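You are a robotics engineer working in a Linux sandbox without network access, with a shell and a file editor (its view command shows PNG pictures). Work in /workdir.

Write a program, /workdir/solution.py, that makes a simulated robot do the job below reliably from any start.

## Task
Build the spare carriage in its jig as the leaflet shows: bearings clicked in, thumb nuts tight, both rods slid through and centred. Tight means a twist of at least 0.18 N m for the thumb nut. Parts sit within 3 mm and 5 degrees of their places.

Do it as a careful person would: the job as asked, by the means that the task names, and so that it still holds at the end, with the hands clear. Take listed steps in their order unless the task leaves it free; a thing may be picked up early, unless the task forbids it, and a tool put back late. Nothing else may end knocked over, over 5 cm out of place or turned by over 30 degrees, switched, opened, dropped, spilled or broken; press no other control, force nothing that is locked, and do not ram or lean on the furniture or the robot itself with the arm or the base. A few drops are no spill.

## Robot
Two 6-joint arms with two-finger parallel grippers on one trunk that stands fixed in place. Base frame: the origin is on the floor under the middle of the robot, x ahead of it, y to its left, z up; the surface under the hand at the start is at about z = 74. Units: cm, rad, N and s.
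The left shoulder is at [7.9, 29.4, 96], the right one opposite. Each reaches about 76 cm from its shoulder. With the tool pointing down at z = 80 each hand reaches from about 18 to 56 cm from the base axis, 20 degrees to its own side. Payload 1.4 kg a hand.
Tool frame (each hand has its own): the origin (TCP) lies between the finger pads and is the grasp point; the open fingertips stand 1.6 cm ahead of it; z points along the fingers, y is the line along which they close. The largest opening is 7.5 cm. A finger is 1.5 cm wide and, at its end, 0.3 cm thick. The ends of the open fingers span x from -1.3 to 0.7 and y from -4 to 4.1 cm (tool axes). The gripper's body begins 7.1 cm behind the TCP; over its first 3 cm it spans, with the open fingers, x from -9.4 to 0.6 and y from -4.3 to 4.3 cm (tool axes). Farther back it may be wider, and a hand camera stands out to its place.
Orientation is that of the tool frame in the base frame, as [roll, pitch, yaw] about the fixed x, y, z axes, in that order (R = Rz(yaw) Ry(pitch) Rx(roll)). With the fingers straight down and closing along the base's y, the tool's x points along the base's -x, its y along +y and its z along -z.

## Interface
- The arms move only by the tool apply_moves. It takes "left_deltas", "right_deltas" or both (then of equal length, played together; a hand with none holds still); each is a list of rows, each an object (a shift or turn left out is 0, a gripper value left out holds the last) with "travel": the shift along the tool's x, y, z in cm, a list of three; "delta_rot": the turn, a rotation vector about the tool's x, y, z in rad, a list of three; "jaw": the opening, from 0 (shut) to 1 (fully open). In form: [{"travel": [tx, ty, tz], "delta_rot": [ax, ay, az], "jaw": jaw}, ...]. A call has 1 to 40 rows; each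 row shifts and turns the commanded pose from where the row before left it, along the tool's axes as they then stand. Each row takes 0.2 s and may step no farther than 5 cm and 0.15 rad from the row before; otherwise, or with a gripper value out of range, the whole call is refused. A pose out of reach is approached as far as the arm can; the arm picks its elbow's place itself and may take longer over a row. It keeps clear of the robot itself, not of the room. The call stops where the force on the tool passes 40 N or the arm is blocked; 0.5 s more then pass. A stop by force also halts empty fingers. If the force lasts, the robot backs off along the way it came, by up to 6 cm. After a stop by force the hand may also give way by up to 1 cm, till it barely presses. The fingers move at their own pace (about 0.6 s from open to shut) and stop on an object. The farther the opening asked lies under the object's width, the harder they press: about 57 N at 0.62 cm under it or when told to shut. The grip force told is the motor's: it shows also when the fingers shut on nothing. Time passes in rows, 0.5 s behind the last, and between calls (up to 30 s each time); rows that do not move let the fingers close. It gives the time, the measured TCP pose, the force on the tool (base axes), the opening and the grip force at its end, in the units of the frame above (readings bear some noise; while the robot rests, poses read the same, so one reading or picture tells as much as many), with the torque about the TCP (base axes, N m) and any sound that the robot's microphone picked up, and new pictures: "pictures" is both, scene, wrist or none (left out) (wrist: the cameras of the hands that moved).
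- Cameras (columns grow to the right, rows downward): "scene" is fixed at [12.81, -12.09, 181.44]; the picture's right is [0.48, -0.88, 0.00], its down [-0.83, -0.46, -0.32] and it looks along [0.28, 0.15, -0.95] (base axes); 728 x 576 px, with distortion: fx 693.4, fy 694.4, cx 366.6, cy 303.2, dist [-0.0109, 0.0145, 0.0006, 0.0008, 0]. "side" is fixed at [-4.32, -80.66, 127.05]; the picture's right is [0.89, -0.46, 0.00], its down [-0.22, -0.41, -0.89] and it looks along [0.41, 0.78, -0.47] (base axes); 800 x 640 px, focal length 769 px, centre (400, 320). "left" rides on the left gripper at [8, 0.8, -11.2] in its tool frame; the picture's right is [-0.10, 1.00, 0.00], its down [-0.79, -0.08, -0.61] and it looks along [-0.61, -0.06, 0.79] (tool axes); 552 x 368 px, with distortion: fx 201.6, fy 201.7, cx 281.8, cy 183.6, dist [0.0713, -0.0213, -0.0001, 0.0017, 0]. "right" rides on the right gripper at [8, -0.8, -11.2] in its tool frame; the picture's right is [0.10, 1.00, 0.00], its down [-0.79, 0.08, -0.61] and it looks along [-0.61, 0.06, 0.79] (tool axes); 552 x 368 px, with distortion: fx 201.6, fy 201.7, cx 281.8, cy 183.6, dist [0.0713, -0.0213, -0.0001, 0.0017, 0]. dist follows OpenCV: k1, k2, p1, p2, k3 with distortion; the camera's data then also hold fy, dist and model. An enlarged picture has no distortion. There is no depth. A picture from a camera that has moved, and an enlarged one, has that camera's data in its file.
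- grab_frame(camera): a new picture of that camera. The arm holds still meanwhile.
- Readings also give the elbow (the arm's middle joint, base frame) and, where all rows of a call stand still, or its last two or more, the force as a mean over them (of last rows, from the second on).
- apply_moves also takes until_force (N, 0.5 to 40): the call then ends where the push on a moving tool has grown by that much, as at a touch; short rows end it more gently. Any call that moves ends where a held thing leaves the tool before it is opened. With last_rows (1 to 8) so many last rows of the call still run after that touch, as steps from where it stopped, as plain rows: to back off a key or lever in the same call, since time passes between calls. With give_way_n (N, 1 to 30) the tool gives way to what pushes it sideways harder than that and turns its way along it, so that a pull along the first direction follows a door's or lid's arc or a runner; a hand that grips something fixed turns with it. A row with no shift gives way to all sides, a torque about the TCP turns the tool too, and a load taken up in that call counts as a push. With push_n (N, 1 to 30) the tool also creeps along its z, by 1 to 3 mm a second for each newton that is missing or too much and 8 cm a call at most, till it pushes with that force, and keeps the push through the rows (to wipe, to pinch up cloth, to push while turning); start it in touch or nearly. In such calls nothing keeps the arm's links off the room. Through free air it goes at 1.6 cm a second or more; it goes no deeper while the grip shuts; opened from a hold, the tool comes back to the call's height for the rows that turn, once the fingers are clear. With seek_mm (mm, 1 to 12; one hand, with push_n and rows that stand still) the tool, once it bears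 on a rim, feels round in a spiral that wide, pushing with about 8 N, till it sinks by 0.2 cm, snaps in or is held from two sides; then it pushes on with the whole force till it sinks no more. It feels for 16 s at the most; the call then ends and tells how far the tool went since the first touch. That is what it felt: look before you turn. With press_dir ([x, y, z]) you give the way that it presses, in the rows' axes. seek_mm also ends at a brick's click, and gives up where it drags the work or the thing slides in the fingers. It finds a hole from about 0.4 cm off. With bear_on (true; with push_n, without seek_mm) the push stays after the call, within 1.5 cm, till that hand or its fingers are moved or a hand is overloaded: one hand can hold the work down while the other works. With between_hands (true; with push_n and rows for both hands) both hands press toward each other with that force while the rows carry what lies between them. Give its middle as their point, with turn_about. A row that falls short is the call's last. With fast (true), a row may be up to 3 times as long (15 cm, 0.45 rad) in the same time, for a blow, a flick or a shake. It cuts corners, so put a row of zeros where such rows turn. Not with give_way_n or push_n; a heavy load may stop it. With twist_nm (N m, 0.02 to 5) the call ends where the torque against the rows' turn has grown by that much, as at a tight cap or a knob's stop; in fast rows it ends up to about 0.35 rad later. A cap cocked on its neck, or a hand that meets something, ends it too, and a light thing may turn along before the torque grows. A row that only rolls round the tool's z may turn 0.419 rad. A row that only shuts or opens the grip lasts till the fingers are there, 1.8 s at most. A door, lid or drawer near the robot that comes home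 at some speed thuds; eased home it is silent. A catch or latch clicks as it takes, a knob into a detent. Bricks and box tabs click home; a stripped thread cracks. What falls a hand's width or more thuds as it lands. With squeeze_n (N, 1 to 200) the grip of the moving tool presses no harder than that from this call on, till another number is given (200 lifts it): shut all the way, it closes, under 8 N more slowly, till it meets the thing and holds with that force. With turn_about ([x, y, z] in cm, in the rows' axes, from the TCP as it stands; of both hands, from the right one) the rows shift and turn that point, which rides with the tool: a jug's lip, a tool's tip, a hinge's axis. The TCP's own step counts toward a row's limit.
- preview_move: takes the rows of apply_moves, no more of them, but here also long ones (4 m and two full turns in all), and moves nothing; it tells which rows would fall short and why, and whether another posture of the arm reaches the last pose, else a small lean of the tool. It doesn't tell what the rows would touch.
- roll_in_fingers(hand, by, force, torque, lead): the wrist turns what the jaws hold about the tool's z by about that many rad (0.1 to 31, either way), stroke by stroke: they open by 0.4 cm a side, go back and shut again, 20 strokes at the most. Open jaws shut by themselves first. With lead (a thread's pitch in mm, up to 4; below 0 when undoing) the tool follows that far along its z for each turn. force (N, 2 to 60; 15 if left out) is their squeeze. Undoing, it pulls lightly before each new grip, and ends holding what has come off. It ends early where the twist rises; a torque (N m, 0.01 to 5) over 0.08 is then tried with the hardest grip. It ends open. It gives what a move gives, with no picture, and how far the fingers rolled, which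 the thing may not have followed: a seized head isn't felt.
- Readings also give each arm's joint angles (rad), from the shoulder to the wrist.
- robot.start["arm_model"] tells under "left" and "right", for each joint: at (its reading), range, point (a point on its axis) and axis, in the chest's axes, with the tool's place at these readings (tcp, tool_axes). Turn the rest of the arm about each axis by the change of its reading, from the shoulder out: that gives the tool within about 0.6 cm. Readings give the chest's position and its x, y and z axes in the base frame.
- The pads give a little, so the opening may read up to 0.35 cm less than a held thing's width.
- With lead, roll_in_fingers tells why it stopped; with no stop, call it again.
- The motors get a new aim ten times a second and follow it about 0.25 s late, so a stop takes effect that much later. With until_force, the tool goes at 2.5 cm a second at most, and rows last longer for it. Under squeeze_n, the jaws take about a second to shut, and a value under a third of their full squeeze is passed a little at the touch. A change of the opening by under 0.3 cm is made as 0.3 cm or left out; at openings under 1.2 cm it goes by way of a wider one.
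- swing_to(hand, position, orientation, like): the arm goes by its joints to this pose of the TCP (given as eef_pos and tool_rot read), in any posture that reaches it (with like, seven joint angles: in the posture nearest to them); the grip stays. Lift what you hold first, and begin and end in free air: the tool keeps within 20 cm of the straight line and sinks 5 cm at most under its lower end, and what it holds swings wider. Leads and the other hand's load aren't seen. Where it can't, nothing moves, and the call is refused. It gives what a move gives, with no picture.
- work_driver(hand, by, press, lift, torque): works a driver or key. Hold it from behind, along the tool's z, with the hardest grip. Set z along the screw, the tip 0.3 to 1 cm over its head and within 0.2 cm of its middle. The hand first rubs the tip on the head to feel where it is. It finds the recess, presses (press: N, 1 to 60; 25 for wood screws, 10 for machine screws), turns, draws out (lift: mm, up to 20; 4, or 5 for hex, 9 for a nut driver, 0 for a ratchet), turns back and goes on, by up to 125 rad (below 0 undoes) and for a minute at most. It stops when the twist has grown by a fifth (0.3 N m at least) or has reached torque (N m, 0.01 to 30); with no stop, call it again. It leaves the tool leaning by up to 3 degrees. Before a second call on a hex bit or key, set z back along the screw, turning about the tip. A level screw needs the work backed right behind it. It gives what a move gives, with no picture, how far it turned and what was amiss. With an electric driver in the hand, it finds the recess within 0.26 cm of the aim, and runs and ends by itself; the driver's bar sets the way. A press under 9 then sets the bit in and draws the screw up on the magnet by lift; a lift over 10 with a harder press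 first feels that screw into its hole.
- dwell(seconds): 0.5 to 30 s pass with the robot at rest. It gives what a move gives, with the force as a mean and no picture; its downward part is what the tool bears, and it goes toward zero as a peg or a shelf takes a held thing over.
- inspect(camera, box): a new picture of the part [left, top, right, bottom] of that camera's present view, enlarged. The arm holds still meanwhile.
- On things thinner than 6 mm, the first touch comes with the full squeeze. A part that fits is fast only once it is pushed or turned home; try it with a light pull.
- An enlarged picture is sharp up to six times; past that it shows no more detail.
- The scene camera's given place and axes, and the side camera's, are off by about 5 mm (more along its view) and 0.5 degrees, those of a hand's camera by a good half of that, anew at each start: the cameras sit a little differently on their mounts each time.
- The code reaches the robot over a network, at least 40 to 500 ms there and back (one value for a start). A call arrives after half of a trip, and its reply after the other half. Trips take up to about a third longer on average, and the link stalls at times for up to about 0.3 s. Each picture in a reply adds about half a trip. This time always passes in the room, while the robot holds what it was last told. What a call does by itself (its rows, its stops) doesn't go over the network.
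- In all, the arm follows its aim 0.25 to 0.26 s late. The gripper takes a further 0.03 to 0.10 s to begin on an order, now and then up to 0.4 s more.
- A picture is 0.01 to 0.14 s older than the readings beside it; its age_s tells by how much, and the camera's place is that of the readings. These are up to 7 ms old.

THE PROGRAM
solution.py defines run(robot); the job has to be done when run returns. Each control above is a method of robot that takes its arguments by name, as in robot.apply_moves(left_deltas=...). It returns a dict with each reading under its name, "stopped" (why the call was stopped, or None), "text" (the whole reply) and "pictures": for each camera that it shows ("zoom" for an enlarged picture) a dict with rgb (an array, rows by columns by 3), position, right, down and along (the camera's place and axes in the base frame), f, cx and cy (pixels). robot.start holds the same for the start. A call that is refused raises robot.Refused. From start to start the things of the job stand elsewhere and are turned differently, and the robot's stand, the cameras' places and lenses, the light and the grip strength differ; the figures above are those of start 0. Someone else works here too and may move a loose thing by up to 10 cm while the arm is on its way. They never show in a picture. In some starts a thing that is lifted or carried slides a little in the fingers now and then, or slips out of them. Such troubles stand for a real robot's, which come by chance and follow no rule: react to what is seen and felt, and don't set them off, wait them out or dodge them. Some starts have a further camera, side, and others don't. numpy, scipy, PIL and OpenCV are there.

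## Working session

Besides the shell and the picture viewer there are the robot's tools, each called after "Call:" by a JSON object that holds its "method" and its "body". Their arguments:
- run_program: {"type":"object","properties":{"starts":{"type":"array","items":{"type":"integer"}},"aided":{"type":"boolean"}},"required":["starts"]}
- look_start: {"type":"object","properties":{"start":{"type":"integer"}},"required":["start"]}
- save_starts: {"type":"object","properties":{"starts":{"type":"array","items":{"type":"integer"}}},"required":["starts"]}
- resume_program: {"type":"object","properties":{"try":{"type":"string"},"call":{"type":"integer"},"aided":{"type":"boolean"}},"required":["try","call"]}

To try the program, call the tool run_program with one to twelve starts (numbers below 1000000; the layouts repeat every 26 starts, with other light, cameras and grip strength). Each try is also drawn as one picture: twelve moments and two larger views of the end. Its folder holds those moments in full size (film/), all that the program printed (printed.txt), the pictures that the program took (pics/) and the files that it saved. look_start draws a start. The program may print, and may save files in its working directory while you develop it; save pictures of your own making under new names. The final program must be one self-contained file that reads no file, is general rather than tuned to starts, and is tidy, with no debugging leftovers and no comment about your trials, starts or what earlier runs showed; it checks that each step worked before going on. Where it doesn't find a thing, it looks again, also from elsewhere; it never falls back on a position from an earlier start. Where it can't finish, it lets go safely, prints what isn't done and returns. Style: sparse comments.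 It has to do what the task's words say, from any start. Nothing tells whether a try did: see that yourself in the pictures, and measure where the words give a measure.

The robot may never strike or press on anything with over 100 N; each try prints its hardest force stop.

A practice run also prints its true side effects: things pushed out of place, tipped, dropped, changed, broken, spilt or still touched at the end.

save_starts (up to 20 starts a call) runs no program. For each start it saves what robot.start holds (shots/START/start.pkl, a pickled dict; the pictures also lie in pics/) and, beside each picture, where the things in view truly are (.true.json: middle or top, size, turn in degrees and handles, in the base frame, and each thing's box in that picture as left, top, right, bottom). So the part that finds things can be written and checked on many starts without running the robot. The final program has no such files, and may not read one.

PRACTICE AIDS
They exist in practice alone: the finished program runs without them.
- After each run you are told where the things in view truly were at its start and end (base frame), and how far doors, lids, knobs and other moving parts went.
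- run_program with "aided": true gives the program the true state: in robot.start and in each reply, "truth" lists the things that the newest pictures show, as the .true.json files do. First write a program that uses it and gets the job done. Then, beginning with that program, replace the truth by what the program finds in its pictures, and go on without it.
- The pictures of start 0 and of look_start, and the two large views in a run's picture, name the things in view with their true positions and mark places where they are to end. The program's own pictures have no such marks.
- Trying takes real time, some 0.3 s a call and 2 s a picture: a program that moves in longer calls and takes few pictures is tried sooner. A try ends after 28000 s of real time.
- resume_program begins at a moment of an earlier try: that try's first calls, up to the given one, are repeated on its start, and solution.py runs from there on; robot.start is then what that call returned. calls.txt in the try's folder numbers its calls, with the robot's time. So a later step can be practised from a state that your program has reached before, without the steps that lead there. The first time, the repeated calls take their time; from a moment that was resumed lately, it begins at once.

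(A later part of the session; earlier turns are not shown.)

```bash
cd /workdir; cat src/f_plan.py src/g_bench.py
```

```text
# ---------------------------------------------------------------- planning

TILTS = np.r_[-30:45:5, 44, 47, 50, 52] * RAD
CLEAR = 0.1


class Hull:
    """Several convex solids, each grown by a margin."""

    def __init__(self, solids, margins):
        self.normals = np.vstack([s.normals for s in solids]).T
        self.offsets = np.concatenate([s.offsets + m for s, m in zip(solids, margins)])
        self.starts = np.cumsum([0] + [len(s.offsets) for s in solids[:-1]])

    def distance(self, points):
        return np.maximum.reduceat(points @ self.normals - self.offsets, self.starts, 1).min(1)


class Hand:
    """The gripper with its wrist and camera, for keeping clear of things."""

    def __init__(self, sign, width):
        across = lambda side, y0, y1: Solid(*[[(x, y, z) for x, z in side] for y in (y0, y1)], DARK)
        solids = finger_solids(width)[:4] + [
            across([(0.6, -4.5), (-6.5, -4.5), (-9.5, -5), (-9.5, -6), (0.6, -6)], -width / 2 - 2.4, width / 2 + 2.4),
            prism(oblong(-4.45, 0, 5.05, max(4.3, width / 2 + 2.8)), -8.7, -6, DARK),
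            cylinder(2.9, -19, -8.7, DARK, n=8, x=-4.4),
            prism(oblong(-7.5, 0, 6, 3.3), -20, -14, DARK),
            prism(oblong(3, 0.4 * sign, 5, 0.9), -12.9, -11.7, DARK),
            across([(8.9, -11), (10.2, -12.3), (8.6, -13.9), (7, -12.3)], 0.8 * sign - 1.2, 0.8 * sign + 1.2)]
        margins = [0, 0.1, 0, 0.1, 0.3, 0.4, 0.8, 1.0, 0.4, 0.35]
        self.hull = Hull(solids, margins)
        self.corners = np.vstack([s.corners for s in solids])
        self.margins = np.repeat(margins, [len(s.corners) for s in solids])


hand_of = functools.lru_cache(None)(Hand)


class Room:
    """What the hand has to keep clear of."""

    def __init__(self, things):
        self.points = np.vstack([t.pose(t.kind.points) for t in things])
        slabs = [s.placed(t.pose) for t in things for s in t.kind.slabs]
        self.slabs = Hull(slabs, [0.0] * len(slabs))
        self.tree = spatial.cKDTree(self.points)

    def distance(self, points):
        return min(self.gap(points).min(), self.tree.query(points)[0].min())

    def gap(self, points):
        return np.minimum(points[:, 2] - TABLE, self.slabs.distance(points))

    def clearance(self, arm, tool, width):
        hand = hand_of(arm.sign, round(width, 1))
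        least = np.min(self.gap(tool(hand.corners)) - hand.margins)
        if least > 0:
            local = (self.points - tool.p) @ tool.R
            near = (np.abs(local[:, 1]) < 8) & (np.abs(local[:, 0] + 1.5) < 14) & (np.abs(local[:, 2] + 9) < 13)
            least = min(least, hand.hull.distance(local[near]).min(initial=9))
        return least

    def ease(self, arm, tool, widths, clear=CLEAR):
        """How well the arm can take up this pose from above; None if it can't."""
        q, spare = arm.solve(tool)
        if spare < 0.12 or arm.solve(tool.moved(4 * UP))[1] < 0.05:
            return None
        least = 9
        for pose, width in [(tool, w) for w in widths] + [(tool.moved(1.2 * UP), widths[0])]:
            least = min(least, self.clearance(arm, pose, width))
            if least < clear:
                return None
        return (min(least, 0.6) / 0.6 + 0.8 * math.sqrt(min(spare, 2.5) / 2.5)
                - 0.3 * math.acos(min(1, -tool.R[2, 2])) - 0.1 * abs(q[5]))


class Grip:
    """A way to take a thing: the tool's pose, the thing's pose in the tool, and its width."""

    def __init__(self, tool, hold, width, cost=0.0):
        self.tool, self.hold, self.width, self.cost = tool, hold, width, cost
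        self.key = tuple(np.round(np.r_[hold.R[:, 2] * 12, hold.p * 4]).astype(int))


def pinch(R, centre, depth):
    """The tool's pose with its fingers' lowest corner this far below a point between them."""
    anchor = vec(0.5 * np.clip(-R[2, 0] / 0.64, -1, 1), 0, 1.49)
    lowest = min(R[2] @ vec(x, 0, 1.49) for x in (FRONT, -0.65))
    return Pose(R, vec(*(centre - R @ anchor)[:2], centre[2] - depth - lowest))


def small_grips(part):
    kind, centre, axis = part.kind, part.pose.p, part.pose.R[:, 2]
    upright = abs(axis[2]) > 0.995
    if upright:
        axis = np.sign(axis[2]) * UP
    if kind is not NUT and axis[2] < 0:
        axis = -axis
    below = min(kind.extent(axis), 1.0) - 0.3
    for yaw in (0 if upright else math.atan2(axis[1], axis[0])) + np.arange(36) * 10 * RAD:
        for tilt in TILTS:
            R = tool_axes(yaw, tilt)
            local = R.T @ axis
            skew = math.asin(min(1, abs(local[1])))
            if skew < (12 if abs(axis[2]) > 0.5 else 31) * RAD:
                tool, width, local = pinch(R, centre, below), 2 * kind.radius, unit(local * (1, 0, 1))
            elif skew > 78 * RAD and kind is BEARING:
                tool, width, local, skew = pinch(R, centre, 0.25), 2 * kind.half, vec(0, 1, 0), math.pi / 2 - skew
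            else:
                continue
            if kind is not NUT and local[2] > 0:
                local = -local
            grip = Grip(tool, Pose(about(local), tool.inv()(centre)), width, 1.5 * skew)
            grip.span = width * math.cos(skew) + 2 * (kind.half + kind.radius - width / 2) * math.sin(skew)
            yield grip


def cover_grips(cover):
    for yaw, tilt, roll in itertools.product((90, -90), range(0, 55, 5), (0, 6, -6, 11, -11)):
        R = cover.pose.R @ rot(roll * RAD * vec(0, 1, 0)) @ tool_axes(yaw * RAD, tilt * RAD)
        for y in (0, -1.8, 1.8, -5.2, 5.2):
            depth = min(0.65 + 2.5 * abs(roll) * RAD, cover.pose.p[2] - TABLE - 0.12 - 2.9 * abs(roll) * RAD)
            tool = pinch(R, cover.pose([0, y, 0]), depth)
            grip = Grip(tool, tool.inv() @ cover.pose, 5.0, 0.05 * abs(y) + 0.04 * abs(roll))
            grip.span, grip.key = 5.0, (yaw, tilt, roll, y)
            yield grip


def rod_grips(rod):
    for sign, tilt, lean, ahead in itertools.product((1, -1), (25, 30, 35), range(-48, 49, 8), (12.0, 13.5)):
        axis = sign * rod.pose.R[:, 2]
        R = rot(lean * RAD * axis) @ tool_axes(math.atan2(axis[1], axis[0]), tilt * RAD)
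        depth = min(0.9, rod.pose.p[2] - TABLE - 0.12)
        tool = pinch(R, rod.pose.p + (10 - ahead) * axis, depth)
        tool = tool.moved(R[:, 1] * tool.inv()(rod.pose.p)[1])
        cost = 0.03 * (35 - tilt) + 0.004 * abs(lean) + 0.1 * (ahead - 12)
        grip = Grip(tool, Pose(about(R.T @ axis), tool.inv()(rod.pose.p)), 0.8, cost)
        grip.span, grip.key = 0.8, (tilt, ahead)
        yield grip


def nut_grip(centre, heading, tilt):
    return pinch(tool_axes(heading, tilt), centre, 0.2)


def grips(thing):
    return {COVER: cover_grips, ROD: rod_grips}.get(thing.kind, small_grips)(thing)


def seatings(kind, place):
    """The poses in which a thing fills its place."""
    if kind is COVER:
        return [place, place @ Pose(rot(math.pi * UP))]
    flips = (0,) if kind is NUT else (0, math.pi)
    return [place @ Pose(rot([flip, 0, 0]) @ rot(spin * UP)) for flip in flips for spin in np.arange(0, 360, 6) * RAD]


def best(choices):
    """Of (merit, ...) tuples, the best one that has a merit."""
    return max((c for c in choices if c[0] is not None), key=lambda c: c[0], default=None)


# ---------------------------------------------------------------- moving about and looking

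TILES = ([20, 0, 296, 184], [256, 0, 532, 184])
# Poses to look from, for the left arm and mirrored for the right: x, y, z, heading, tilt.
VIEWS = [(30, 35, 100, 0, 0), (30, 12, 100, -15, 0), (52, 22, 102, -5, 20)]
MORE_VIEWS = [(40, 42, 100, 15, 10), (42, 4, 98, -30, 15), (24, 24, 97, -10, -5), (55, 36, 102, 8, 25)]
JIG_VIEWS = [(44, 10, 98, 0, 10), (44, -4, 98, -15, 20), (36, 18, 99, 0, 0), (52, 16, 100, 0, 20)]
PARKED = (26, 48, 98, 35, 5)


def footprint(centre, radius, height=1.0):
    return np.vstack([ring(radius, z, 12) for z in (-height, height)]) + centre


class Bench:
    """The two arms, and what is known of the things on the table."""

    def __init__(self, robot):
        self.arms = self.right, self.left = Arm(robot, "right"), Arm(robot, "left")
        self.things = [Thing(PLATFORM, Pose(p=TABLE * UP))]
        self.jig = self.table = self.busy = None

    def room(self, *without):
        return Room([t for t in self.things if t not in without])

    def loose(self, *kinds):
        return [t for t in self.things if t.kind in kinds and not t.mounted]

    def raised(self, arm, q, height):
        J = arm.kin.jacobian(q)
        out = unit((arm.pose(q).p - arm.kin.base) * (1, 1, 0))
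        step = np.linalg.solve(np.array([out @ J[:3, 1:3], J[2, 1:3]]) + [[0, -6], [0, 0]], [-0.3 * height, height])
        return np.clip(q + np.r_[0, step, 0, 0, 0], LIMITS[:, 0] + 0.04, LIMITS[:, 1] - 0.04)

    def travel(self, arm, pose, jaw=None):
        """Goes to a pose in free air, rising on the way as far as is needed to clear things."""
        if self.busy not in (None, arm):
            self.park(self.busy)
        self.busy = arm
        if norm(pose.p - arm.pose().p) > 12:
            arm.trim = Pose()
        room, start, goal = self.room(arm.held), arm.links(), arm.solve(pose)[0]
        width = max(arm.width, jaw or 0)

        def clearance(q):
            tool = arm.pose(q)
            load = room.distance((tool @ arm.hold)(arm.held.kind.points)) if arm.held else 9
            return min(room.clearance(arm, tool, width), load)

        enough, routes = min(2.0, 0.8 * clearance(start), 0.8 * clearance(goal)), []
        for height in (0, 3, 6, 10, 15):
            stops = [start, self.raised(arm, start, height), self.raised(arm, goal, height), goal] if height else [start, goal]
            least = min(clearance(q) for a, b in zip(stops, stops[1:]) for q in arm.sweep(a, b, 1.5))
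            routes.append((least, [q for a, b in zip(stops, stops[1:]) for q in arm.sweep(a, b)]))
            if least >= enough:
                break
        if jaw is not None:
            arm.jaw = min(jaw, OPENING)
        note('travel', arm.side, pose.p, 'rise', height, 'least', float(best(routes)[0]))  #DBG
        arm.glide(best(routes)[1], rest=2)

    def visit(self, arm, view, jaw=None):
        x, y, z, heading, tilt = view
        pose = Pose(tool_axes(arm.sign * heading * RAD, tilt * RAD), [x, arm.sign * y, z])
        while arm.solve(pose)[1] < 0.2 and pose.p[2] > 92:
            pose = pose.moved(-UP)
        self.travel(arm, pose, jaw)

    def park(self, arm):
        self.busy = arm
        self.visit(arm, PARKED)
        self.busy = None

    def rise(self, arm, height, step=1.5):
        here = arm.pose()
        while height > 1 and arm.solve(here.moved(height * UP))[1] < 0.03:
            height -= 1
        arm.move(here.moved(height * UP), step, free=False)

    def assembly(self):
        """The carriage as far as it is built."""
        return PLATE + [s.placed(self.jig.inv() @ t.pose) for t in self.things if t.mounted for s in t.kind.solids]

    def occluders(self, arm, pic):
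        return [pic.hand] + ([(arm.held.kind.solids, arm.eye.inv() @ arm.hold)] if arm.held else [])

    def sight(self, arm, pics=None):
        """Fits the jig in a picture, and corrects the arm's model by it."""
        pics = pics or [arm.look_at(self.jig(footprint(-UP, 11)))]
        pose, _, spread = arm.expect(self.jig)
        doubt, solids, others = math.sqrt(max(np.linalg.eigvalsh(spread[:2, :2]))), STAND + self.assembly(), self.occluders(arm, pics[0])
        span = int(np.clip(pics[0].f / max(pose.p[2], 5) * (2.5 * doubt + 0.6), 12, 120))
        start = slide(pics[0], solids, pose, others, span, turns=np.arange(-2, 3) * 0.035 if doubt > 1 else (0.0,))
        firm = np.linalg.inv(4 * spread + np.linalg.inv(stiffness(0.5, 0.015)))
        fit = Fit(pics, solids, start, firm, others, prior=pose, reaches=(10, 7, 4, 2.5))
        note('sight', arm.side, 'doubt', doubt, 'sup', fit.support, fit.count, twist(pose, fit.pose) * [1, 1, 1, 57, 57, 57]); snap('sight', fit, pics)  #DBG
        if fit.support < 0.6 or fit.count < 100:
            return False
        arm.learn(self.jig, fit)
        arm.anchor(self.jig, fit.pose)
        return True

    def glimpse(self, arm, pic):
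        """Corrects the hand's place by a part of the jig that a picture happens to show."""
        pose, scale = pic.pose.inv() @ self.jig, pic.f / norm(self.jig.p - pic.pose.p)
        fit = Fit([pic], STAND + self.assembly(), pose, stiffness(vec(0.4, 0.4, 0.15), 0.002, pic.pose.R.T), [pic.hand],
                  reaches=(0.6 * scale, 0.25 * scale, 5, 2.5))
        note('glimpse', fit.support, fit.count, twist(self.jig, pic.pose @ fit.pose)[:3]); snap('glimpse', fit, [pic])  #DBG
        if fit.support > 0.6 and fit.count > 80:
            arm.anchor(self.jig, fit.pose)
            pic.pose = arm.camera()

    def locate_jig(self):
        arm = self.right
        for view in JIG_VIEWS:
            self.visit(arm, view, 0.0)
            pic = arm.look([115, 0, 437, 215])
            fit = find_jig(pic)
            note('jig', fit.support, fit.count); snap('jig', fit, [pic])  #DBG
            if fit.support > 0.62 and fit.count > 150:
                seen = pic.pose @ fit.pose
                self.jig = Pose(rot(wrap(math.atan2(seen.R[1, 0], seen.R[0, 0]), math.pi) * UP), vec(*seen.p[:2], DECK))
                if seen.R[:, 0] @ self.jig.R[:, 0] < 0:
                    fit.pose = fit.pose @ Pose(rot(math.pi * UP))
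                arm.learn(self.jig, fit)
                self.things += [Thing(HOLDER, self.jig), Thing(CARRIAGE, self.jig)]
                return
        raise Stuck("the jig was not found")

    def calibrate(self, arm):
        """Looks at the jig from several sides, to learn how the arm's readings err."""
        out = unit((self.jig.p - arm.kin.base) * (1, 1, 0))
        seen = 0
        for turn, tilt, height, aside in ((0, 15, 18, 0), (35, 20, 13, 0), (-35, 30, 9, 0), (0, 45, 8, 0),
                                          (-20, 10, 12, 14), (20, 25, 16, 6), (0, 30, 14, -4), (-15, 20, 18, 4)):
            pose = Pose(tool_axes(math.atan2(out[1], out[0]) + arm.sign * turn * RAD, tilt * RAD),
                        self.jig.p + height * UP - 0.6 * height * math.tan(tilt * RAD) * out + vec(-1, arm.sign * aside, 0))
            for _ in range(10):
                if arm.solve(pose)[1] > 0.5:
                    self.travel(arm, pose)
                    seen += self.sight(arm)
                    break
                pose = pose.moved(-2 * out)
            if seen == 5:
                return
        if seen < 3:
            raise Stuck("the " + arm.side + " hand's camera did not find the jig")

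    def scan(self, arm, views):
        pics = []
        for view in views:
            self.visit(arm, view, 0.0)
            pics += [arm.look(tile) for tile in TILES]
        return pics

    def survey(self):
        for arm in self.arms:
            if not arm.find_fingers():
                self.visit(arm, VIEWS[0])
                arm.find_fingers()
        self.park(self.left)
        self.locate_jig()
        pics = []
        for arm in self.arms:
            self.calibrate(arm)
            pics += self.scan(arm, VIEWS[::-1])
        if not self.find_fixtures(pics):
            pics += self.scan(self.left, MORE_VIEWS) + self.scan(self.right, MORE_VIEWS)
            if not self.find_fixtures(pics):
                raise Stuck("the cover or the rods were not found")
        self.list_parts(pics)

    def find_fixtures(self, pics):
        self.table = find_table(pics)
        found = [Thing(HOLDER, self.jig)]
        for kind, z, hx, hy in ((BOARD, 0.8, 7, 10), (COVER_REST, 1.9, 2.5, 6.2), (ROD_REST, 0.8, 4, 6)):
            merit, pose = find_slab(pics, TABLE + z, hx, hy, found)
            found.append(Thing(kind, pose.moved(-z * UP), merit))
        merit, pose = find_leaflet(pics)
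        found.append(Thing(LEAFLET, pose, merit))
        _, board, cover_rest, rod_rest, leaflet = found
        note('fixtures', [(t.kind.name, round(float(t.merit), 2), t.pose.p[:2]) for t in found])  #DBG
        if min(cover_rest.merit, rod_rest.merit) < 0.65:
            return False
        self.things += [t for t in found[1:] if t.merit > 0.5] + [Thing(COVER, cover_rest.pose.moved(1.65 * UP), 2)]
        self.things += [Thing(ROD, rod_rest.pose @ Pose(about(vec(0, 1, 0)), [x, 0, 2]), 2) for x in (2.2, -2.2)]
        return True

    def list_parts(self, pics):
        sightings = [(t, pic, norm(t.pose.p - pic.pose.p)) for pic in pics for t in PartFinder(pic, self.things, self.table, 0.8).parts()]
        kept = []
        for thing, pic, distance in sorted(sightings, key=lambda s: 0.012 * s[2] - s[0].merit):
            if all(other is pic or norm(thing.pose.p - t.pose.p) > 0.5 + 0.06 * distance for t, other in kept):
                kept.append((thing, pic))
        found = [self.at_rest(t) for t, _ in kept]
        self.things = [t for t in self.things if t not in self.loose(*WANTED)] + found
        for t in found: note('part', t.kind.name, t.pose.p, t.pose.R[:, 2], float(t.merit))  #DBG

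    def at_rest(self, part):
        """Sets a fitted part upright or level, and on what is under it, where it is nearly so."""
        axis = part.pose.R[:, 2]
        if abs(axis[2]) > 0.997 or abs(axis[2]) < 0.07:
            resting = unit(axis * ((0, 0, 1) if abs(axis[2]) > 0.5 else (1, 1, 0)))
            part.pose, axis = part.pose.turned(swing(axis, resting)), resting
        lift = floor_at(self.things, part.pose.p) + part.kind.extent(axis) - part.pose.p[2]
        part.pose = part.pose.moved(lift * (lift > -0.55) * UP)
        return part

    def refit(self, pic, thing, shift=0.4):
        """Corrects the place of a flat thing that stands on the table or on its rest."""
        firm = stiffness(vec(shift, shift, 0.15), vec(0.004, 0.004, 0.03), pic.pose.R.T)
        pose, scale = pic.pose.inv() @ thing.pose, pic.f / norm(thing.pose.p - pic.pose.p)
        fit = Fit([pic], thing.kind.solids, pose, firm, [pic.hand], reaches=(0.7 * scale, 0.3 * scale, 5, 2.5))
        note('refit', thing.kind.name, fit.support, fit.count, (pic.pose @ fit.pose).p - thing.pose.p); snap('refit', fit, [pic])  #DBG
        if fit.support > 0.5 and fit.count > 40:
            seen = pic.pose @ fit.pose
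            thing.pose = Pose(rot(rotvec(seen.R)[2] * UP), vec(*seen.p[:2], thing.pose.p[2]))

    def look_around(self, arm, centre, radius):
        """Brings the parts near a place up to date; gives those that were seen."""
        pic = arm.look_at(footprint(centre, radius))
        if norm(centre - self.jig.p) < 14:
            self.glimpse(arm, pic)
        for thing in self.loose(BOARD, COVER):
            if np.linalg.norm(thing.pose(thing.kind.points) - centre, axis=1).min() < 5:
                self.refit(pic, thing)
        finder = PartFinder(pic, self.things, self.table)
        found = [self.at_rest(t) for t in finder.parts() if norm(t.pose.p - centre) < 2 * radius]
        for thing in self.loose(*WANTED):
            if finder.shows(thing.pose.p) and norm(thing.pose.p - centre) < radius or any(
                    norm(thing.pose.p - t.pose.p) < 1.6 for t in found):
                self.things.remove(thing)
        self.things += found
        for t in found: note('  seen', t.kind.name, t.pose.p, t.pose.R[:, 2], np.round(t.info, 2)); snap('seen', t.fit, [pic])  #DBG
        return found

    def measure(self, arm, part):
        """Fits a loose thing in a close picture; its size tells how high the hand is."""
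        kind, small = part.kind, part.kind in WANTED
        pic = arm.look_at(footprint(part.pose.p, 2.0) if small else part.pose(1.15 * kind.points))
        pose, others = pic.pose.inv() @ part.pose, [pic.hand]
        scale = pic.f / norm(pose.p)
        firm = stiffness(0.4, 0.12) if small else stiffness(vec(0.6, 0.6, 0.2), vec(0.01, 0.01, 0.05), pic.pose.R.T)
        reaches = (max(0.2 * scale, 6), max(0.08 * scale, 4), 3, 2.5)
        starts = pose, slide(pic, kind.solids, pose, others, int((0.8 if small else 1.2) * scale))
        fit = max((Fit([pic], kind.solids, start, firm, others, reaches) for start in starts), key=lambda f: f.support)
        seen = pic.pose @ fit.pose
        note('measure', kind.name, fit.support, fit.count, seen.p - part.pose.p, seen.R[:, 2]); snap('measure', fit, [pic])  #DBG
        if fit.support < 0.5 or fit.count < 30:
            return False
        if small:
            part.pose = seen
            self.at_rest(part)
        else:
            part.pose = Pose(rot(rotvec(seen.R @ part.pose.R.T)[2] * UP) @ part.pose.R, vec(*seen.p[:2], part.pose.p[2]))
        arm.trim = arm.trim.moved(part.pose.p - seen.p)
        return True

    def measure_held(self, arm, pics=None):
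        """Fits the held thing between the fingers."""
        kind, tool = arm.held.kind, arm.eye.inv()
        pics = pics or [arm.look_at((arm.pose() @ arm.hold)(kind.points * 1.15))]
        pitch = 0.15 if kind in WANTED else 0.04
        firm, scale = stiffness(vec(0.2, 0.05, 0.2), vec(0.03, pitch, 0.03), tool.R), pics[0].f / 14
        reaches, fits = (max(0.15 * scale, 6), max(0.06 * scale, 4), 3, 2.5), []
        turns = (0,) if kind is BEARING and abs(arm.hold.R[1, 2]) > 0.9 else (0, 2 * pitch, -2 * pitch)
        for turn, x, z in itertools.product(turns, (0, -0.35, 0.35), (0, 0.35, -0.3)):
            start = tool @ arm.hold.moved([x, 0, z]).turned([0, turn, 0])
            fits.append(Fit(pics, kind.solids, start, firm, [pics[0].hand], reaches))
            if fits[0].support > 0.6 or fits[-1].support > 0.8:
                break
        fit = max(fits, key=lambda f: f.support * min(f.count, 60) + 5 * (f is fits[0]))
        note('held', kind.name, fit.support, fit.count, len(fits), twist(arm.hold, arm.eye @ fit.pose) * [1, 1, 1, 57, 57, 57], 'w', float(arm.width)); snap('held', fit, pics)  #DBG
        if fit.support > 0.45 and fit.count > 25:
            arm.hold = arm.eye @ fit.pose
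```

```bash
cd /workdir; cat exp/dbg0.py exp/x1.py mk.sh; ls runs/015_start1092 | head -30; cat runs/015_start1092/log.txt | cut -c1-220
```

```text
import pickle,time,os
np.set_printoptions(precision=2,suppress=True,linewidth=220)
LOG=[];PICS=[];NOW=[0.0,0]
def note(*a):
    LOG.append('%6.0f c%d '%tuple(NOW)+' '.join('%.2f'%x if isinstance(x,float) else str(x) for x in a))
TR=[]
def trace(arm,n):
    r=arm.reply; NOW[0]=r["time"]
    TR.append(dict(t=r['time'],side=arm.side,n=n,q=arm.q.copy(),aim=arm.aim.copy(),way=arm.way.copy(),load=arm.load.copy(),drag=arm.drag.copy(),w=arm.width,g=r[arm.side+'_grasp_force'],F=r[arm.side+'_ft_force'],M=r[arm.side+'_moment'],p=arm.pose().p))
    extra=[l for l in r['text'].split('\n') if not l.startswith(('left_','right_','time','chest')) and 'joints allow' not in l]
    if extra: note('   text',arm.side,' | '.join(extra)[:260])
def keep(arm,pic):
    pic.n=len(PICS)
    PICS.append(dict(t=NOW[0],side=arm.side,rgb=pic.rgb.astype(np.uint8),f=pic.f,c=pic.c,pose=(pic.pose.R,pic.pose.p),links=pic.links,tint=pic.tint,width=arm.width,eye=(arm.eye.R,arm.eye.p),hold=(arm.hold.R,arm.hold.p),held=arm.held and arm.held.kind.name,fits=[]))
def snap(tag,fit,pics):
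    for pic in pics:
        PICS[pic.n]['fits'].append(dict(tag=tag,pose=(fit.pose.R,fit.pose.p),support=fit.support,count=fit.count,
            uv=[(o.pic.pixel(fit.pose(o.points)),fit.good[i:i+len(o.points)]) for o,i in zip(fit.outlines,np.cumsum([0]+[len(o.points) for o in fit.outlines])) if o.pic is pic] if fit.count else []))
def dump():
    open('log.txt','w').write('\n'.join(LOG)+'\n'); pickle.dump(dict(pics=PICS,trace=TR),open('log.pkl','wb'))
class Counted:
    def __init__(s,r): s.r=r; s.start=r.start; s.Refused=r.Refused
    def __getattr__(s,n):
        def f(*a,**k):
            NOW[1]+=1; return getattr(s.r,n)(*a,**k)
        return f
def plain(x,job):
    if isinstance(x,Pose): return ('Pose',x.R,x.p)
    if isinstance(x,Thing): return ('Thing',job.things.index(x))
    if isinstance(x,Arm): return ('Arm',x.side)
    if isinstance(x,Solid): return ('Solid',x.__dict__)
    return x
def unplain(x,job):
    if isinstance(x,tuple) and x and isinstance(x[0],str):
        if x[0]=='Pose': return Pose(x[1],x[2])
        if x[0]=='Thing': return job.things[x[1]]
        if x[0]=='Arm': return getattr(job,x[1])
        if x[0]=='Solid': s=Solid.__new__(Solid); s.__dict__.update(x[1]); return s
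    return x
STATES={}
def checkpoint(job,tag,**k):
    note('CHECKPOINT',tag,'call',NOW[1])
    STATES[NOW[1]]=copy.deepcopy(dict(tag=tag,t=NOW[0],extra={a:plain(b,job) for a,b in k.items()},things=[(t.kind.name,t.pose.R,t.pose.p,t.merit,t.mounted) for t in job.things],
        job={a:plain(b,job) for a,b in job.__dict__.items() if a not in('things','arms','left','right')},
        arms=[{a:plain(b,job) for a,b in arm.__dict__.items() if a not in('robot','kin','reply')}|{'base':arm.kin.base} for arm in job.arms]))
    STATES[NOW[1]]['arms']=[a|{'lens':{k:(v if k!='rgb' else np.zeros((368,552,0))) for k,v in a['lens'].items()}} for a in STATES[NOW[1]]['arms']]
    pickle.dump(STATES,open('states.pkl','wb'))
def restore(robot,S):
    job=Job.__new__(Job); K={k.name:k for k in globals().values() if isinstance(k,Kind)}; job.things=[]
    for n,R,p,m,mo in S['things']:
        t=Thing(K[n],Pose(R,p),m); t.mounted=mo; job.things.append(t)
    job.arms=job.right,job.left=Arm.__new__(Arm),Arm.__new__(Arm)
    for arm,d in zip(job.arms,S['arms']):
        arm.__dict__.update({a:unplain(b,job) for a,b in d.items()}); arm.robot=robot; arm.kin=Kinematics(arm.side,d['base'])
    job.__dict__.update({a:unplain(b,job) for a,b in S['job'].items()})
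    return job,{a:unplain(b,job) for a,b in S['extra'].items()}
RESUME=None
def run(robot):
    import traceback
    robot=Counted(robot)
    try:
        if RESUME:
            job,extra=restore(robot,RESUME[1]); NOW[:]=RESUME[1]['t'],RESUME[0]
        else: job,extra=Job(robot),{}
        main(job,extra)
    except Exception:
        note(traceback.format_exc())
    finally: dump()
def main(job,extra): job.build()
SETS={(29.92, 14.6): [8, 9, 10, 11], (28.45, 42.45): [4, 5, 6, 7], (30.0, 38.97): [0, 1, 13], (25.57, 47.19): [2, 3, 14], (34.6, 25.46): [8, 9, 10, 11], (24.55, 48.25): [0, 1, 13], (25.36, 47.58): [4, 5, 6, 7], (29.88, 26.5): [8, 9, 10, 11], (25.92, 46.4): [4, 5, 6, 7], (27.92, 28.24): [2, 3, 14], (34.93, 19.19): [0, 1, 13], (25.48, 47.17): [8, 9, 10, 11]}
def main(job,extra):
    global STEPS
    note(os.getcwd(),os.listdir('.'))
    p=job.left.robot.start['left_eef_pos']
    STEPS=[STEPS[i] for i in SETS[min(SETS,key=lambda k:math.hypot(k[0]-p[0],k[1]-p[1]))]]
    job.build()
#!/bin/bash
# mk.sh [run-folder call] [extra.py]
cd /workdir; cat src/*.py exp/dbg0.py tools/refine.py tools/dbg.py tools/load.py > /tmp/lib.py
cat src/*.py exp/dbg0.py > solution.py
if [ -d "$1" ]; then python - "$1" "$2" >> solution.py <<'P'
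import sys,pickle,base64,zlib
S=pickle.load(open(sys.argv[1]+'/states.pkl','rb')); c=int(sys.argv[2])
print('import base64,zlib\nRESUME=(%d,pickle.loads(zlib.decompress(base64.b64decode(%r))))'%(c,base64.b64encode(zlib.compress(pickle.dumps(S[c])))))
P
shift; shift; fi
for f in "$@"; do cat $f >> solution.py; done
calls.txt
film
film.png
log.pkl
log.txt
pics
printed.txt
solution.py
states.pkl
     0 c2 /workdir/runs/015_start1092 ['.link', 'solution.py', 'printed.txt', 'pics']
     0 c4 travel left [26. 48. 98.] rise 0 least 9.00
     6 c5 travel right [ 44. -10.  98.] rise 0 least 9.00
     9 c7 jig 0.88 528
     9 c7 travel right [ 44.47 -11.9   94.3 ] rise 0 least 9.00
    12 c9 sight right doubt 0.16 sup 0.92 861 [ 0.08 -0.09 -0.06  0.25 -0.1   0.09]
    12 c9 travel right [ 44.52 -11.88  89.3 ] rise 0 least 9.00
    16 c11 sight right doubt 0.15 sup 0.90 1066 [ 0.08 -0.06 -0.09 -0.16  0.09  0.05]
    16 c11 travel right [ 44.27 -12.    85.3 ] rise 0 least 7.11
    21 c13 sight right doubt 0.18 sup 0.90 984 [ 0.18 -0.    0.13 -0.05 -0.19 -0.02]
    21 c13 travel right [ 42.74 -12.7   84.3 ] rise 0 least 6.07
    24 c15 sight right doubt 0.18 sup 0.93 888 [ 0.14  0.1  -0.02 -0.25 -0.22  0.3 ]
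    24 c15 travel right [ 45.95 -25.23  88.3 ] rise 0 least 6.17
    28 c17 sight right doubt 0.11 sup 0.94 785 [-0.12 -0.22  0.18 -0.14 -0.31 -0.46]
    28 c17 travel right [ 52. -22. 102.] rise 0 least 9.00
    32 c20 travel right [ 30. -12. 100.] rise 0 least 9.00
    36 c23 travel right [ 30. -35. 100.] rise 0 least 9.00
    40 c26 travel right [ 26. -48.  98.] rise 0 least 9.00
    43 c27 travel left [40.71 -4.52 94.3 ] rise 0 least 9.00
    49 c29 sight left doubt 3.03 sup 0.95 894 [ 0.7  -0.81  0.18  1.23 -1.68  3.53]
    49 c29 travel left [43.62 -7.33 89.3 ] rise 0 least 9.00
    52 c31 sight left doubt 0.22 sup 0.84 931 [ 0.08 -0.05 -0.03  0.04  0.03 -0.08]
    52 c31 travel left [44.86 -8.53 85.3 ] rise 0 least 3.50
    57 c33 sight left doubt 0.19 sup 0.97 899 [ 0.02 -0.12 -0.04  0.24  0.31  0.14]
    57 c33 travel left [43.65 -7.36 84.3 ] rise 3 least 3.07
    62 c35 sight left doubt 0.17 sup 0.90 950 [-0.    0.13  0.04  0.09  0.26  0.25]
    62 c35 travel left [46.19  4.18 88.3 ] rise 0 least 5.57
    66 c37 sight left doubt 0.09 sup 0.98 799 [ 0.01 -0.09 -0.02 -0.   -0.    0.06]
    66 c37 travel left [ 52.  22. 102.] rise 0 least 9.00
    71 c40 travel left [ 30.  12. 100.] rise 0 least 9.00
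    74 c43 travel left [ 30.  35. 100.] rise 0 least 9.00
    78 c46 fixtures [('jig', 0.0, array([ 48.1, -10.7])), ('parts board', 0.84, array([49.75, 14.5 ])), ('cover rest', 0.88, array([36.5, -0.5])), ('rod rest', 0.8, array([ 37.  , -33.75])), ('leaflet', 0.91, array([ 61.
    78 c46 part nut [30.14 26.06 74.79] [0.05 0.1  0.99] 2.06
    78 c46 part idler [59.17 19.72 74.7 ] [-0. -0.  1.] 2.03
    78 c46 part idler [56.94 30.31 74.7 ] [0. 0. 1.] 2.01
    78 c46 part idler [27.13  9.77 74.7 ] [-0. -0.  1.] 2.02
    78 c46 part idler [37.89 20.83 74.7 ] [-0. -0.  1.] 1.94
    78 c46 part nut [66.32 18.66 74.65] [-0.  0.  1.] 1.95
    78 c46 part spacer [ 57.8  -13.55  75.  ] [-0. -0.  1.] 1.90
    78 c46 part spacer [62.35 11.89 75.  ] [-0. -0.  1.] 1.89
    78 c46 part bearing [43.86  0.78 74.75] [-0.87  0.49  0.  ] 1.88
    78 c46 part bearing [ 35.16 -14.86  74.94] [ 0.62  0.77 -0.16] 1.76
    78 c46 part bearing [29.73 -4.68 74.75] [0.11 0.99 0.  ] 1.74
    78 c46 part bearing [41.8  29.99 74.75] [-0.82  0.57 -0.  ] 1.72
    78 c46 part bearing [35.73 -7.55 74.75] [-0.96  0.27  0.  ] 1.20
    78 c46 CHECKPOINT spacer call 46
    78 c46 plan spacer [ 57.8  -13.55  75.  ] right direct True merit 2.37 z [ 0.32  0.12 -0.94] y [-0.34  0.94  0.  ] (np.int64(-4), np.int64(0), np.int64(-11), np.int64(0), np.int64(0), np.int64(4))
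    78 c46 travel left [26. 48. 98.] rise 0 least 9.00
    92 c47 travel right [ 57.55 -13.64  81.91] rise 0 least 3.70
    97 c49 glimpse 0.91 362 [-0.17 -0.06  0.09]
    97 c49   seen spacer [ 57.9  -13.14  75.  ] [-0. -0.  1.] [  0.94   0.95 118.     2.04]
   101 c52 measure spacer 0.91 182 [-0.06  0.09 -0.13] [-0.06 -0.03  1.  ]
   106 c55 at grip [0.04 0.01 0.12]
   108 c56 shut 1.30 of 1.40
   110 c58 held spacer 0.78 116 1 [-0.12  0.02  0.1   0.37 -2.81  0.25] w 1.30
   110 c58 CHECKPOINT held call 58
   110 c58 travel right [47.84 -6.1  85.25] rise 0 least 1.72
   113 c60 sight right doubt 0.11 sup 0.93 749 [ 0.1   0.02 -0.02  0.09  0.02  0.07]
   115 c63 held spacer 0.77 116 1 [-0.01  0.    0.01 -0.25  0.01  0.09] w 1.30
   115 c63 register 0.94 935 [-0.02  0.06  0.04] [ 0.19 -0.34  0.12]
   115 c63 line up [-0.08  0.16  0.2 ]
   119 c66 lined [-0.03  0.02  0.05]
   121 c67 entering (0, 0) [-0.09 -0.06 -0.29]
   124 c68 down [-0.17 -0.11 -0.44]
   127 c71 seated 0.89 133 [ 0.07 -0.09  0.08  2.   -3.03  1.24]
   127 c71 CHECKPOINT spacer call 71
   127 c71 plan spacer [62.35 11.89 75.  ] left direct True merit 2.23 z [ 0.72 -0.13 -0.68] y [0.17 0.98 0.  ] (np.int64(-9), np.int64(0), np.int64(-8), np.int64(0), np.int64(0), np.int64(4))
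   127 c71 travel right [ 26. -48.  98.] rise 0 least 1.11
   133 c72 travel left [61.61 12.02 81.75] rise 0 least 3.55
   139 c74   seen spacer [62.69 11.74 75.  ] [0. 0. 1.] [  0.92   0.85 124.     1.91]
   139 c74   seen nut [66.86 18.53 74.65] [-0. -0.  1.] [ 0.51  0.85 73.    1.46]
   142 c77 measure spacer 0.76 177 [ 0.02 -0.03 -0.16] [-0.04 -0.01  1.  ]
   149 c82 at grip [-0.12  0.01 -0.16]
   151 c83 shut 1.31 of 1.40
   153 c85 held spacer 0.89 84 1 [ 0.07  0.   -0.2   0.25  0.58 -0.02] w 1.31
   153 c85 CHECKPOINT held call 85
   153 c85 travel left [ 47.62 -15.19  84.99] rise 0 least 2.17
   157 c87 sight left doubt 0.09 sup 0.95 491 [ 0.06  0.24 -0.01  0.16  0.35  0.19]
   160 c90 held spacer 0.85 73 1 [-0.09 -0.    0.13  0.26  1.08  0.35] w 1.31
   160 c90 register 0.89 649 [-0.03  0.01 -0.17] [-0.11 -0.05 -0.23]
   160 c90 line up [-0.03  0.11  0.22]
   166 c95 lined [ 0.03 -0.04  0.04]
   168 c96 entering (0, 0) [-0.07  0.02 -0.21]
   171 c97 down [-0.08  0.07 -0.34]
   174 c100 seated 0.91 122 [-0.02  0.12 -0.02 -1.17 -1.14 -0.05]
   174 c100 CHECKPOINT cover call 100
   174 c100 plan cover [36.5  -0.5  75.65] right direct True merit 3.28 z [ 0.  0. -1.] y [-0.98  0.21  0.  ] (90, 0, 0, 0)
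   174 c100 travel left [26. 48. 98.] rise 0 least 0.70
   182 c101 travel right [36.5  -0.5  82.49] rise 0 least 4.40
   189 c103 refit cover 0.98 214 [0.03 0.45 0.19]
   189 c103   seen bearing [43.9   1.25 74.75] [-0.85  0.53  0.  ] [  0.77   0.95 131.     1.83]
   189 c103   seen bearing [29.89 -4.11 74.75] [ 0.14  0.99 -0.  ] [  0.75   0.84 129.     1.68]
   189 c104 measure cover 0.98 218 [-0.01 -0.03  0.18] [-0.01 -0.02  1.  ]
   193 c107 measure cover 0.97 221 [-0.04 -0.07 -0.05] [-0.01 -0.02  1.  ]
   200 c112 at grip [ 0.09  0.02 -0.03]
   201 c113 shut 4.93 of 5.00
   203 c115 held cover 0.68 212 1 [-0.06  0.01  0.02 -0.28 -0.19 -0.04] w 4.93
   203 c115 CHECKPOINT held call 115
   203 c115 travel right [ 48.1  -10.82  84.41] rise 3 least 3.70
   208 c117 sight right doubt 0.09 sup 0.94 467 [ 0.06  0.09  0.1   0.45 -0.08 -0.28]
   210 c120 held cover 0.75 205 1 [-0.    0.   -0.03  0.35 -0.29 -0.01] w 4.93
   210 c120 register 1.00 314 [ 0.05  0.16 -0.02] [ 0.51 -0.03 -0.32]
   210 c120 line up [0.09 0.28 0.22]
   216 c125 lined [-0.03  0.03  0.01]
   218 c126 entering (0, 0) [0.13 0.01 0.17]
   219 c127 down [ 0.18 -0.02  0.02]
   223 c130 seated 0.91 90 [-0.19 -0.06 -0.01  1.03  0.49 -0.45]
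   223 c130 CHECKPOINT nut call 130
   223 c130 plan nut [66.86 18.53 74.65] left direct True merit 2.63 z [ 0.63 -0.11 -0.77] y [0.17 0.98 0.  ] (np.int64(-8), np.int64(0), np.int64(-9), np.int64(1), np.int64(0), np.int64(5))
   223 c130 travel right [ 26. -48.  98.] rise 0 least 2.36
   231 c131 travel left [66.3  18.63 81.83] rise 0 least 5.00
   236 c133   seen nut [67.03 18.37 74.65] [-0. -0.  1.] [  0.96   0.69 163.     1.75]
   240 c136 measure nut 0.57 269 [-0.19  0.01 -0.26] [0.02 0.01 1.  ]
   243 c138 at grip [0.09 0.09 0.04]
   245 c139 shut 2.42 of 2.60
   248 c141 held nut 0.82 228 1 [-0.07 -0.   -0.04 -0.29  0.94  0.01] w 2.42
   248 c141 CHECKPOINT held call 141
   248 c141 travel left [47.62 -5.77 85.56] rise 0 least 2.50
   252 c143 sight left doubt 0.07 sup 0.80 772 [ 0.01 -0.09  0.02 -0.08 -0.66 -0.06]
   254 c146 held nut 0.76 221 1 [-0.   -0.    0.01 -0.39  0.14 -0.32] w 2.42
   254 c146 register 0.76 1227 [0.02 0.07 0.09] [ 0.14 -0.21  0.26]
   254 c146 line up [ 0.01 -0.1   0.43]
   261 c151 on stud [0.07 0.01 0.39]
   261 c153 held nut 0.78 224 1 [ 0.03  0.01 -0.05 -0.42  0.11 -0.09] w 2.42
   261 c153 register 0.76 1102 [-0.02 -0.03  0.02] [-0.14 -0.26  0.34]
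   261 c153   stands [ 0.1  -0.04  0.42]
   265 c154 turn -0.90 did [-0.01  0.   -0.9 ] at [-0.09 -0.15 -0.16] [-0.01, 0.019, -0.02, 0.026, -0.012, -0.02] [-0.03, -0.04, 0.12] 2.42
   265 c156 held nut 0.77 226 1 [ 0.01  0.    0.01  0.18  0.78 -0.35] w 2.42
   265 c156 register 0.77 840 [-0.1  -0.11 -0.18] [ 0.03  0.29 -0.01]
   265 c156   stands [ 0.01 -0.13  0.43]
   270 c159 CHECKPOINT nut on call 159
   270 c159 strokes right 5.00 129.76 -70.24
   270 c159 travel left [26. 48. 98.] rise 0 least 1.69
   276 c160 travel right [48.18 -5.95 85.46] rise 0 least 3.15
   285 c162 sight right doubt 0.07 sup 0.84 795 [-0.22  0.21  0.11  0.36 -0.05 -0.68]
   287 c164 nut 0.53 261 [0.04 4.86 3.65] [ 0.01 -0.01  1.  ]
   289 c165 regrip [-0.07 -0.15 -0.15]
   304 c168 turn -3.49 did [0.   0.02 2.8 ] at [ 0.05 -0.37 -0.26] [-0.007, -0.034, 0.027, -0.029, 0.013, 0.026] [-0.04, -0.02, 0.12] 2.50
   316 c173 nut 0.56 263 [0.01 4.87 3.52] [-0.01  0.02  1.  ]
   318 c174 regrip [0.12 0.08 0.15]
   330 c177 turn -3.49 did [-0.    0.02  2.8 ] at [-0.02 -0.48 -0.17] [-0.007, -0.043, 0.019, -0.023, 0.008, 0.022] [-0.04, 0.04, 0.1] 2.45
   343 c182 nut 0.57 262 [-0.08  4.85  3.4 ] [ 0.03 -0.02  1.  ]
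   343 c182 regrip [ 0.02 -0.09 -0.07]
   357 c185 turn -3.49 did [-0.    0.02  2.8 ] at [ 0.02 -0.38 -0.17] [-0.007, -0.044, 0.019, -0.019, 0.011, 0.024] [0.09, 0.02, 0.12] 2.48
   370 c190 nut 0.54 263 [-0.02  4.84  3.3 ] [ 0.03 -0.02  1.  ]
   370 c190 regrip [ 0.12  0.01 -0.15]
   383 c193 turn -3.49 did [-0.    0.01  2.8 ] at [ 0.04 -0.42 -0.18] [-0.007, -0.044, 0.02, -0.023, 0.013, 0.024] [0.0, -0.08, 0.12] 2.50
   396 c198 nut 0.57 265 [-0.02  4.87  3.29] [ 0.02 -0.02  1.  ]
   396 c198 regrip [-0.01 -0.02 -0.19]
   409 c201 turn -3.49 did [-0.    0.01  2.8 ] at [ 0.02 -0.41 -0.15] [-0.007, -0.042, 0.02, -0.025, 0.012, 0.021] [0.04, 0.02, 0.05] 2.44
   422 c206 nut 0.62 264 [-0.04  4.88  3.2 ] [ 0.03 -0.02  1.  ]
   422 c206 regrip [ 0.08 -0.   -0.16]
   437 c209 turn -3.49 did [-0.    0.01  2.8 ] at [ 0.04 -0.41 -0.18] [-0.006, -0.04, 0.017, -0.024, 0.016, 0.02] [-0.02, 0.14, 0.07] 2.50
   449 c214 nut 0.56 262 [-0.07  4.86  3.1 ] [ 0.03 -0.02  1.  ]
   452 c216 seated 0.00 0 [-0.  0.  0. -0. -0. -0.]
   452 c216 CHECKPOINT end call 216
```

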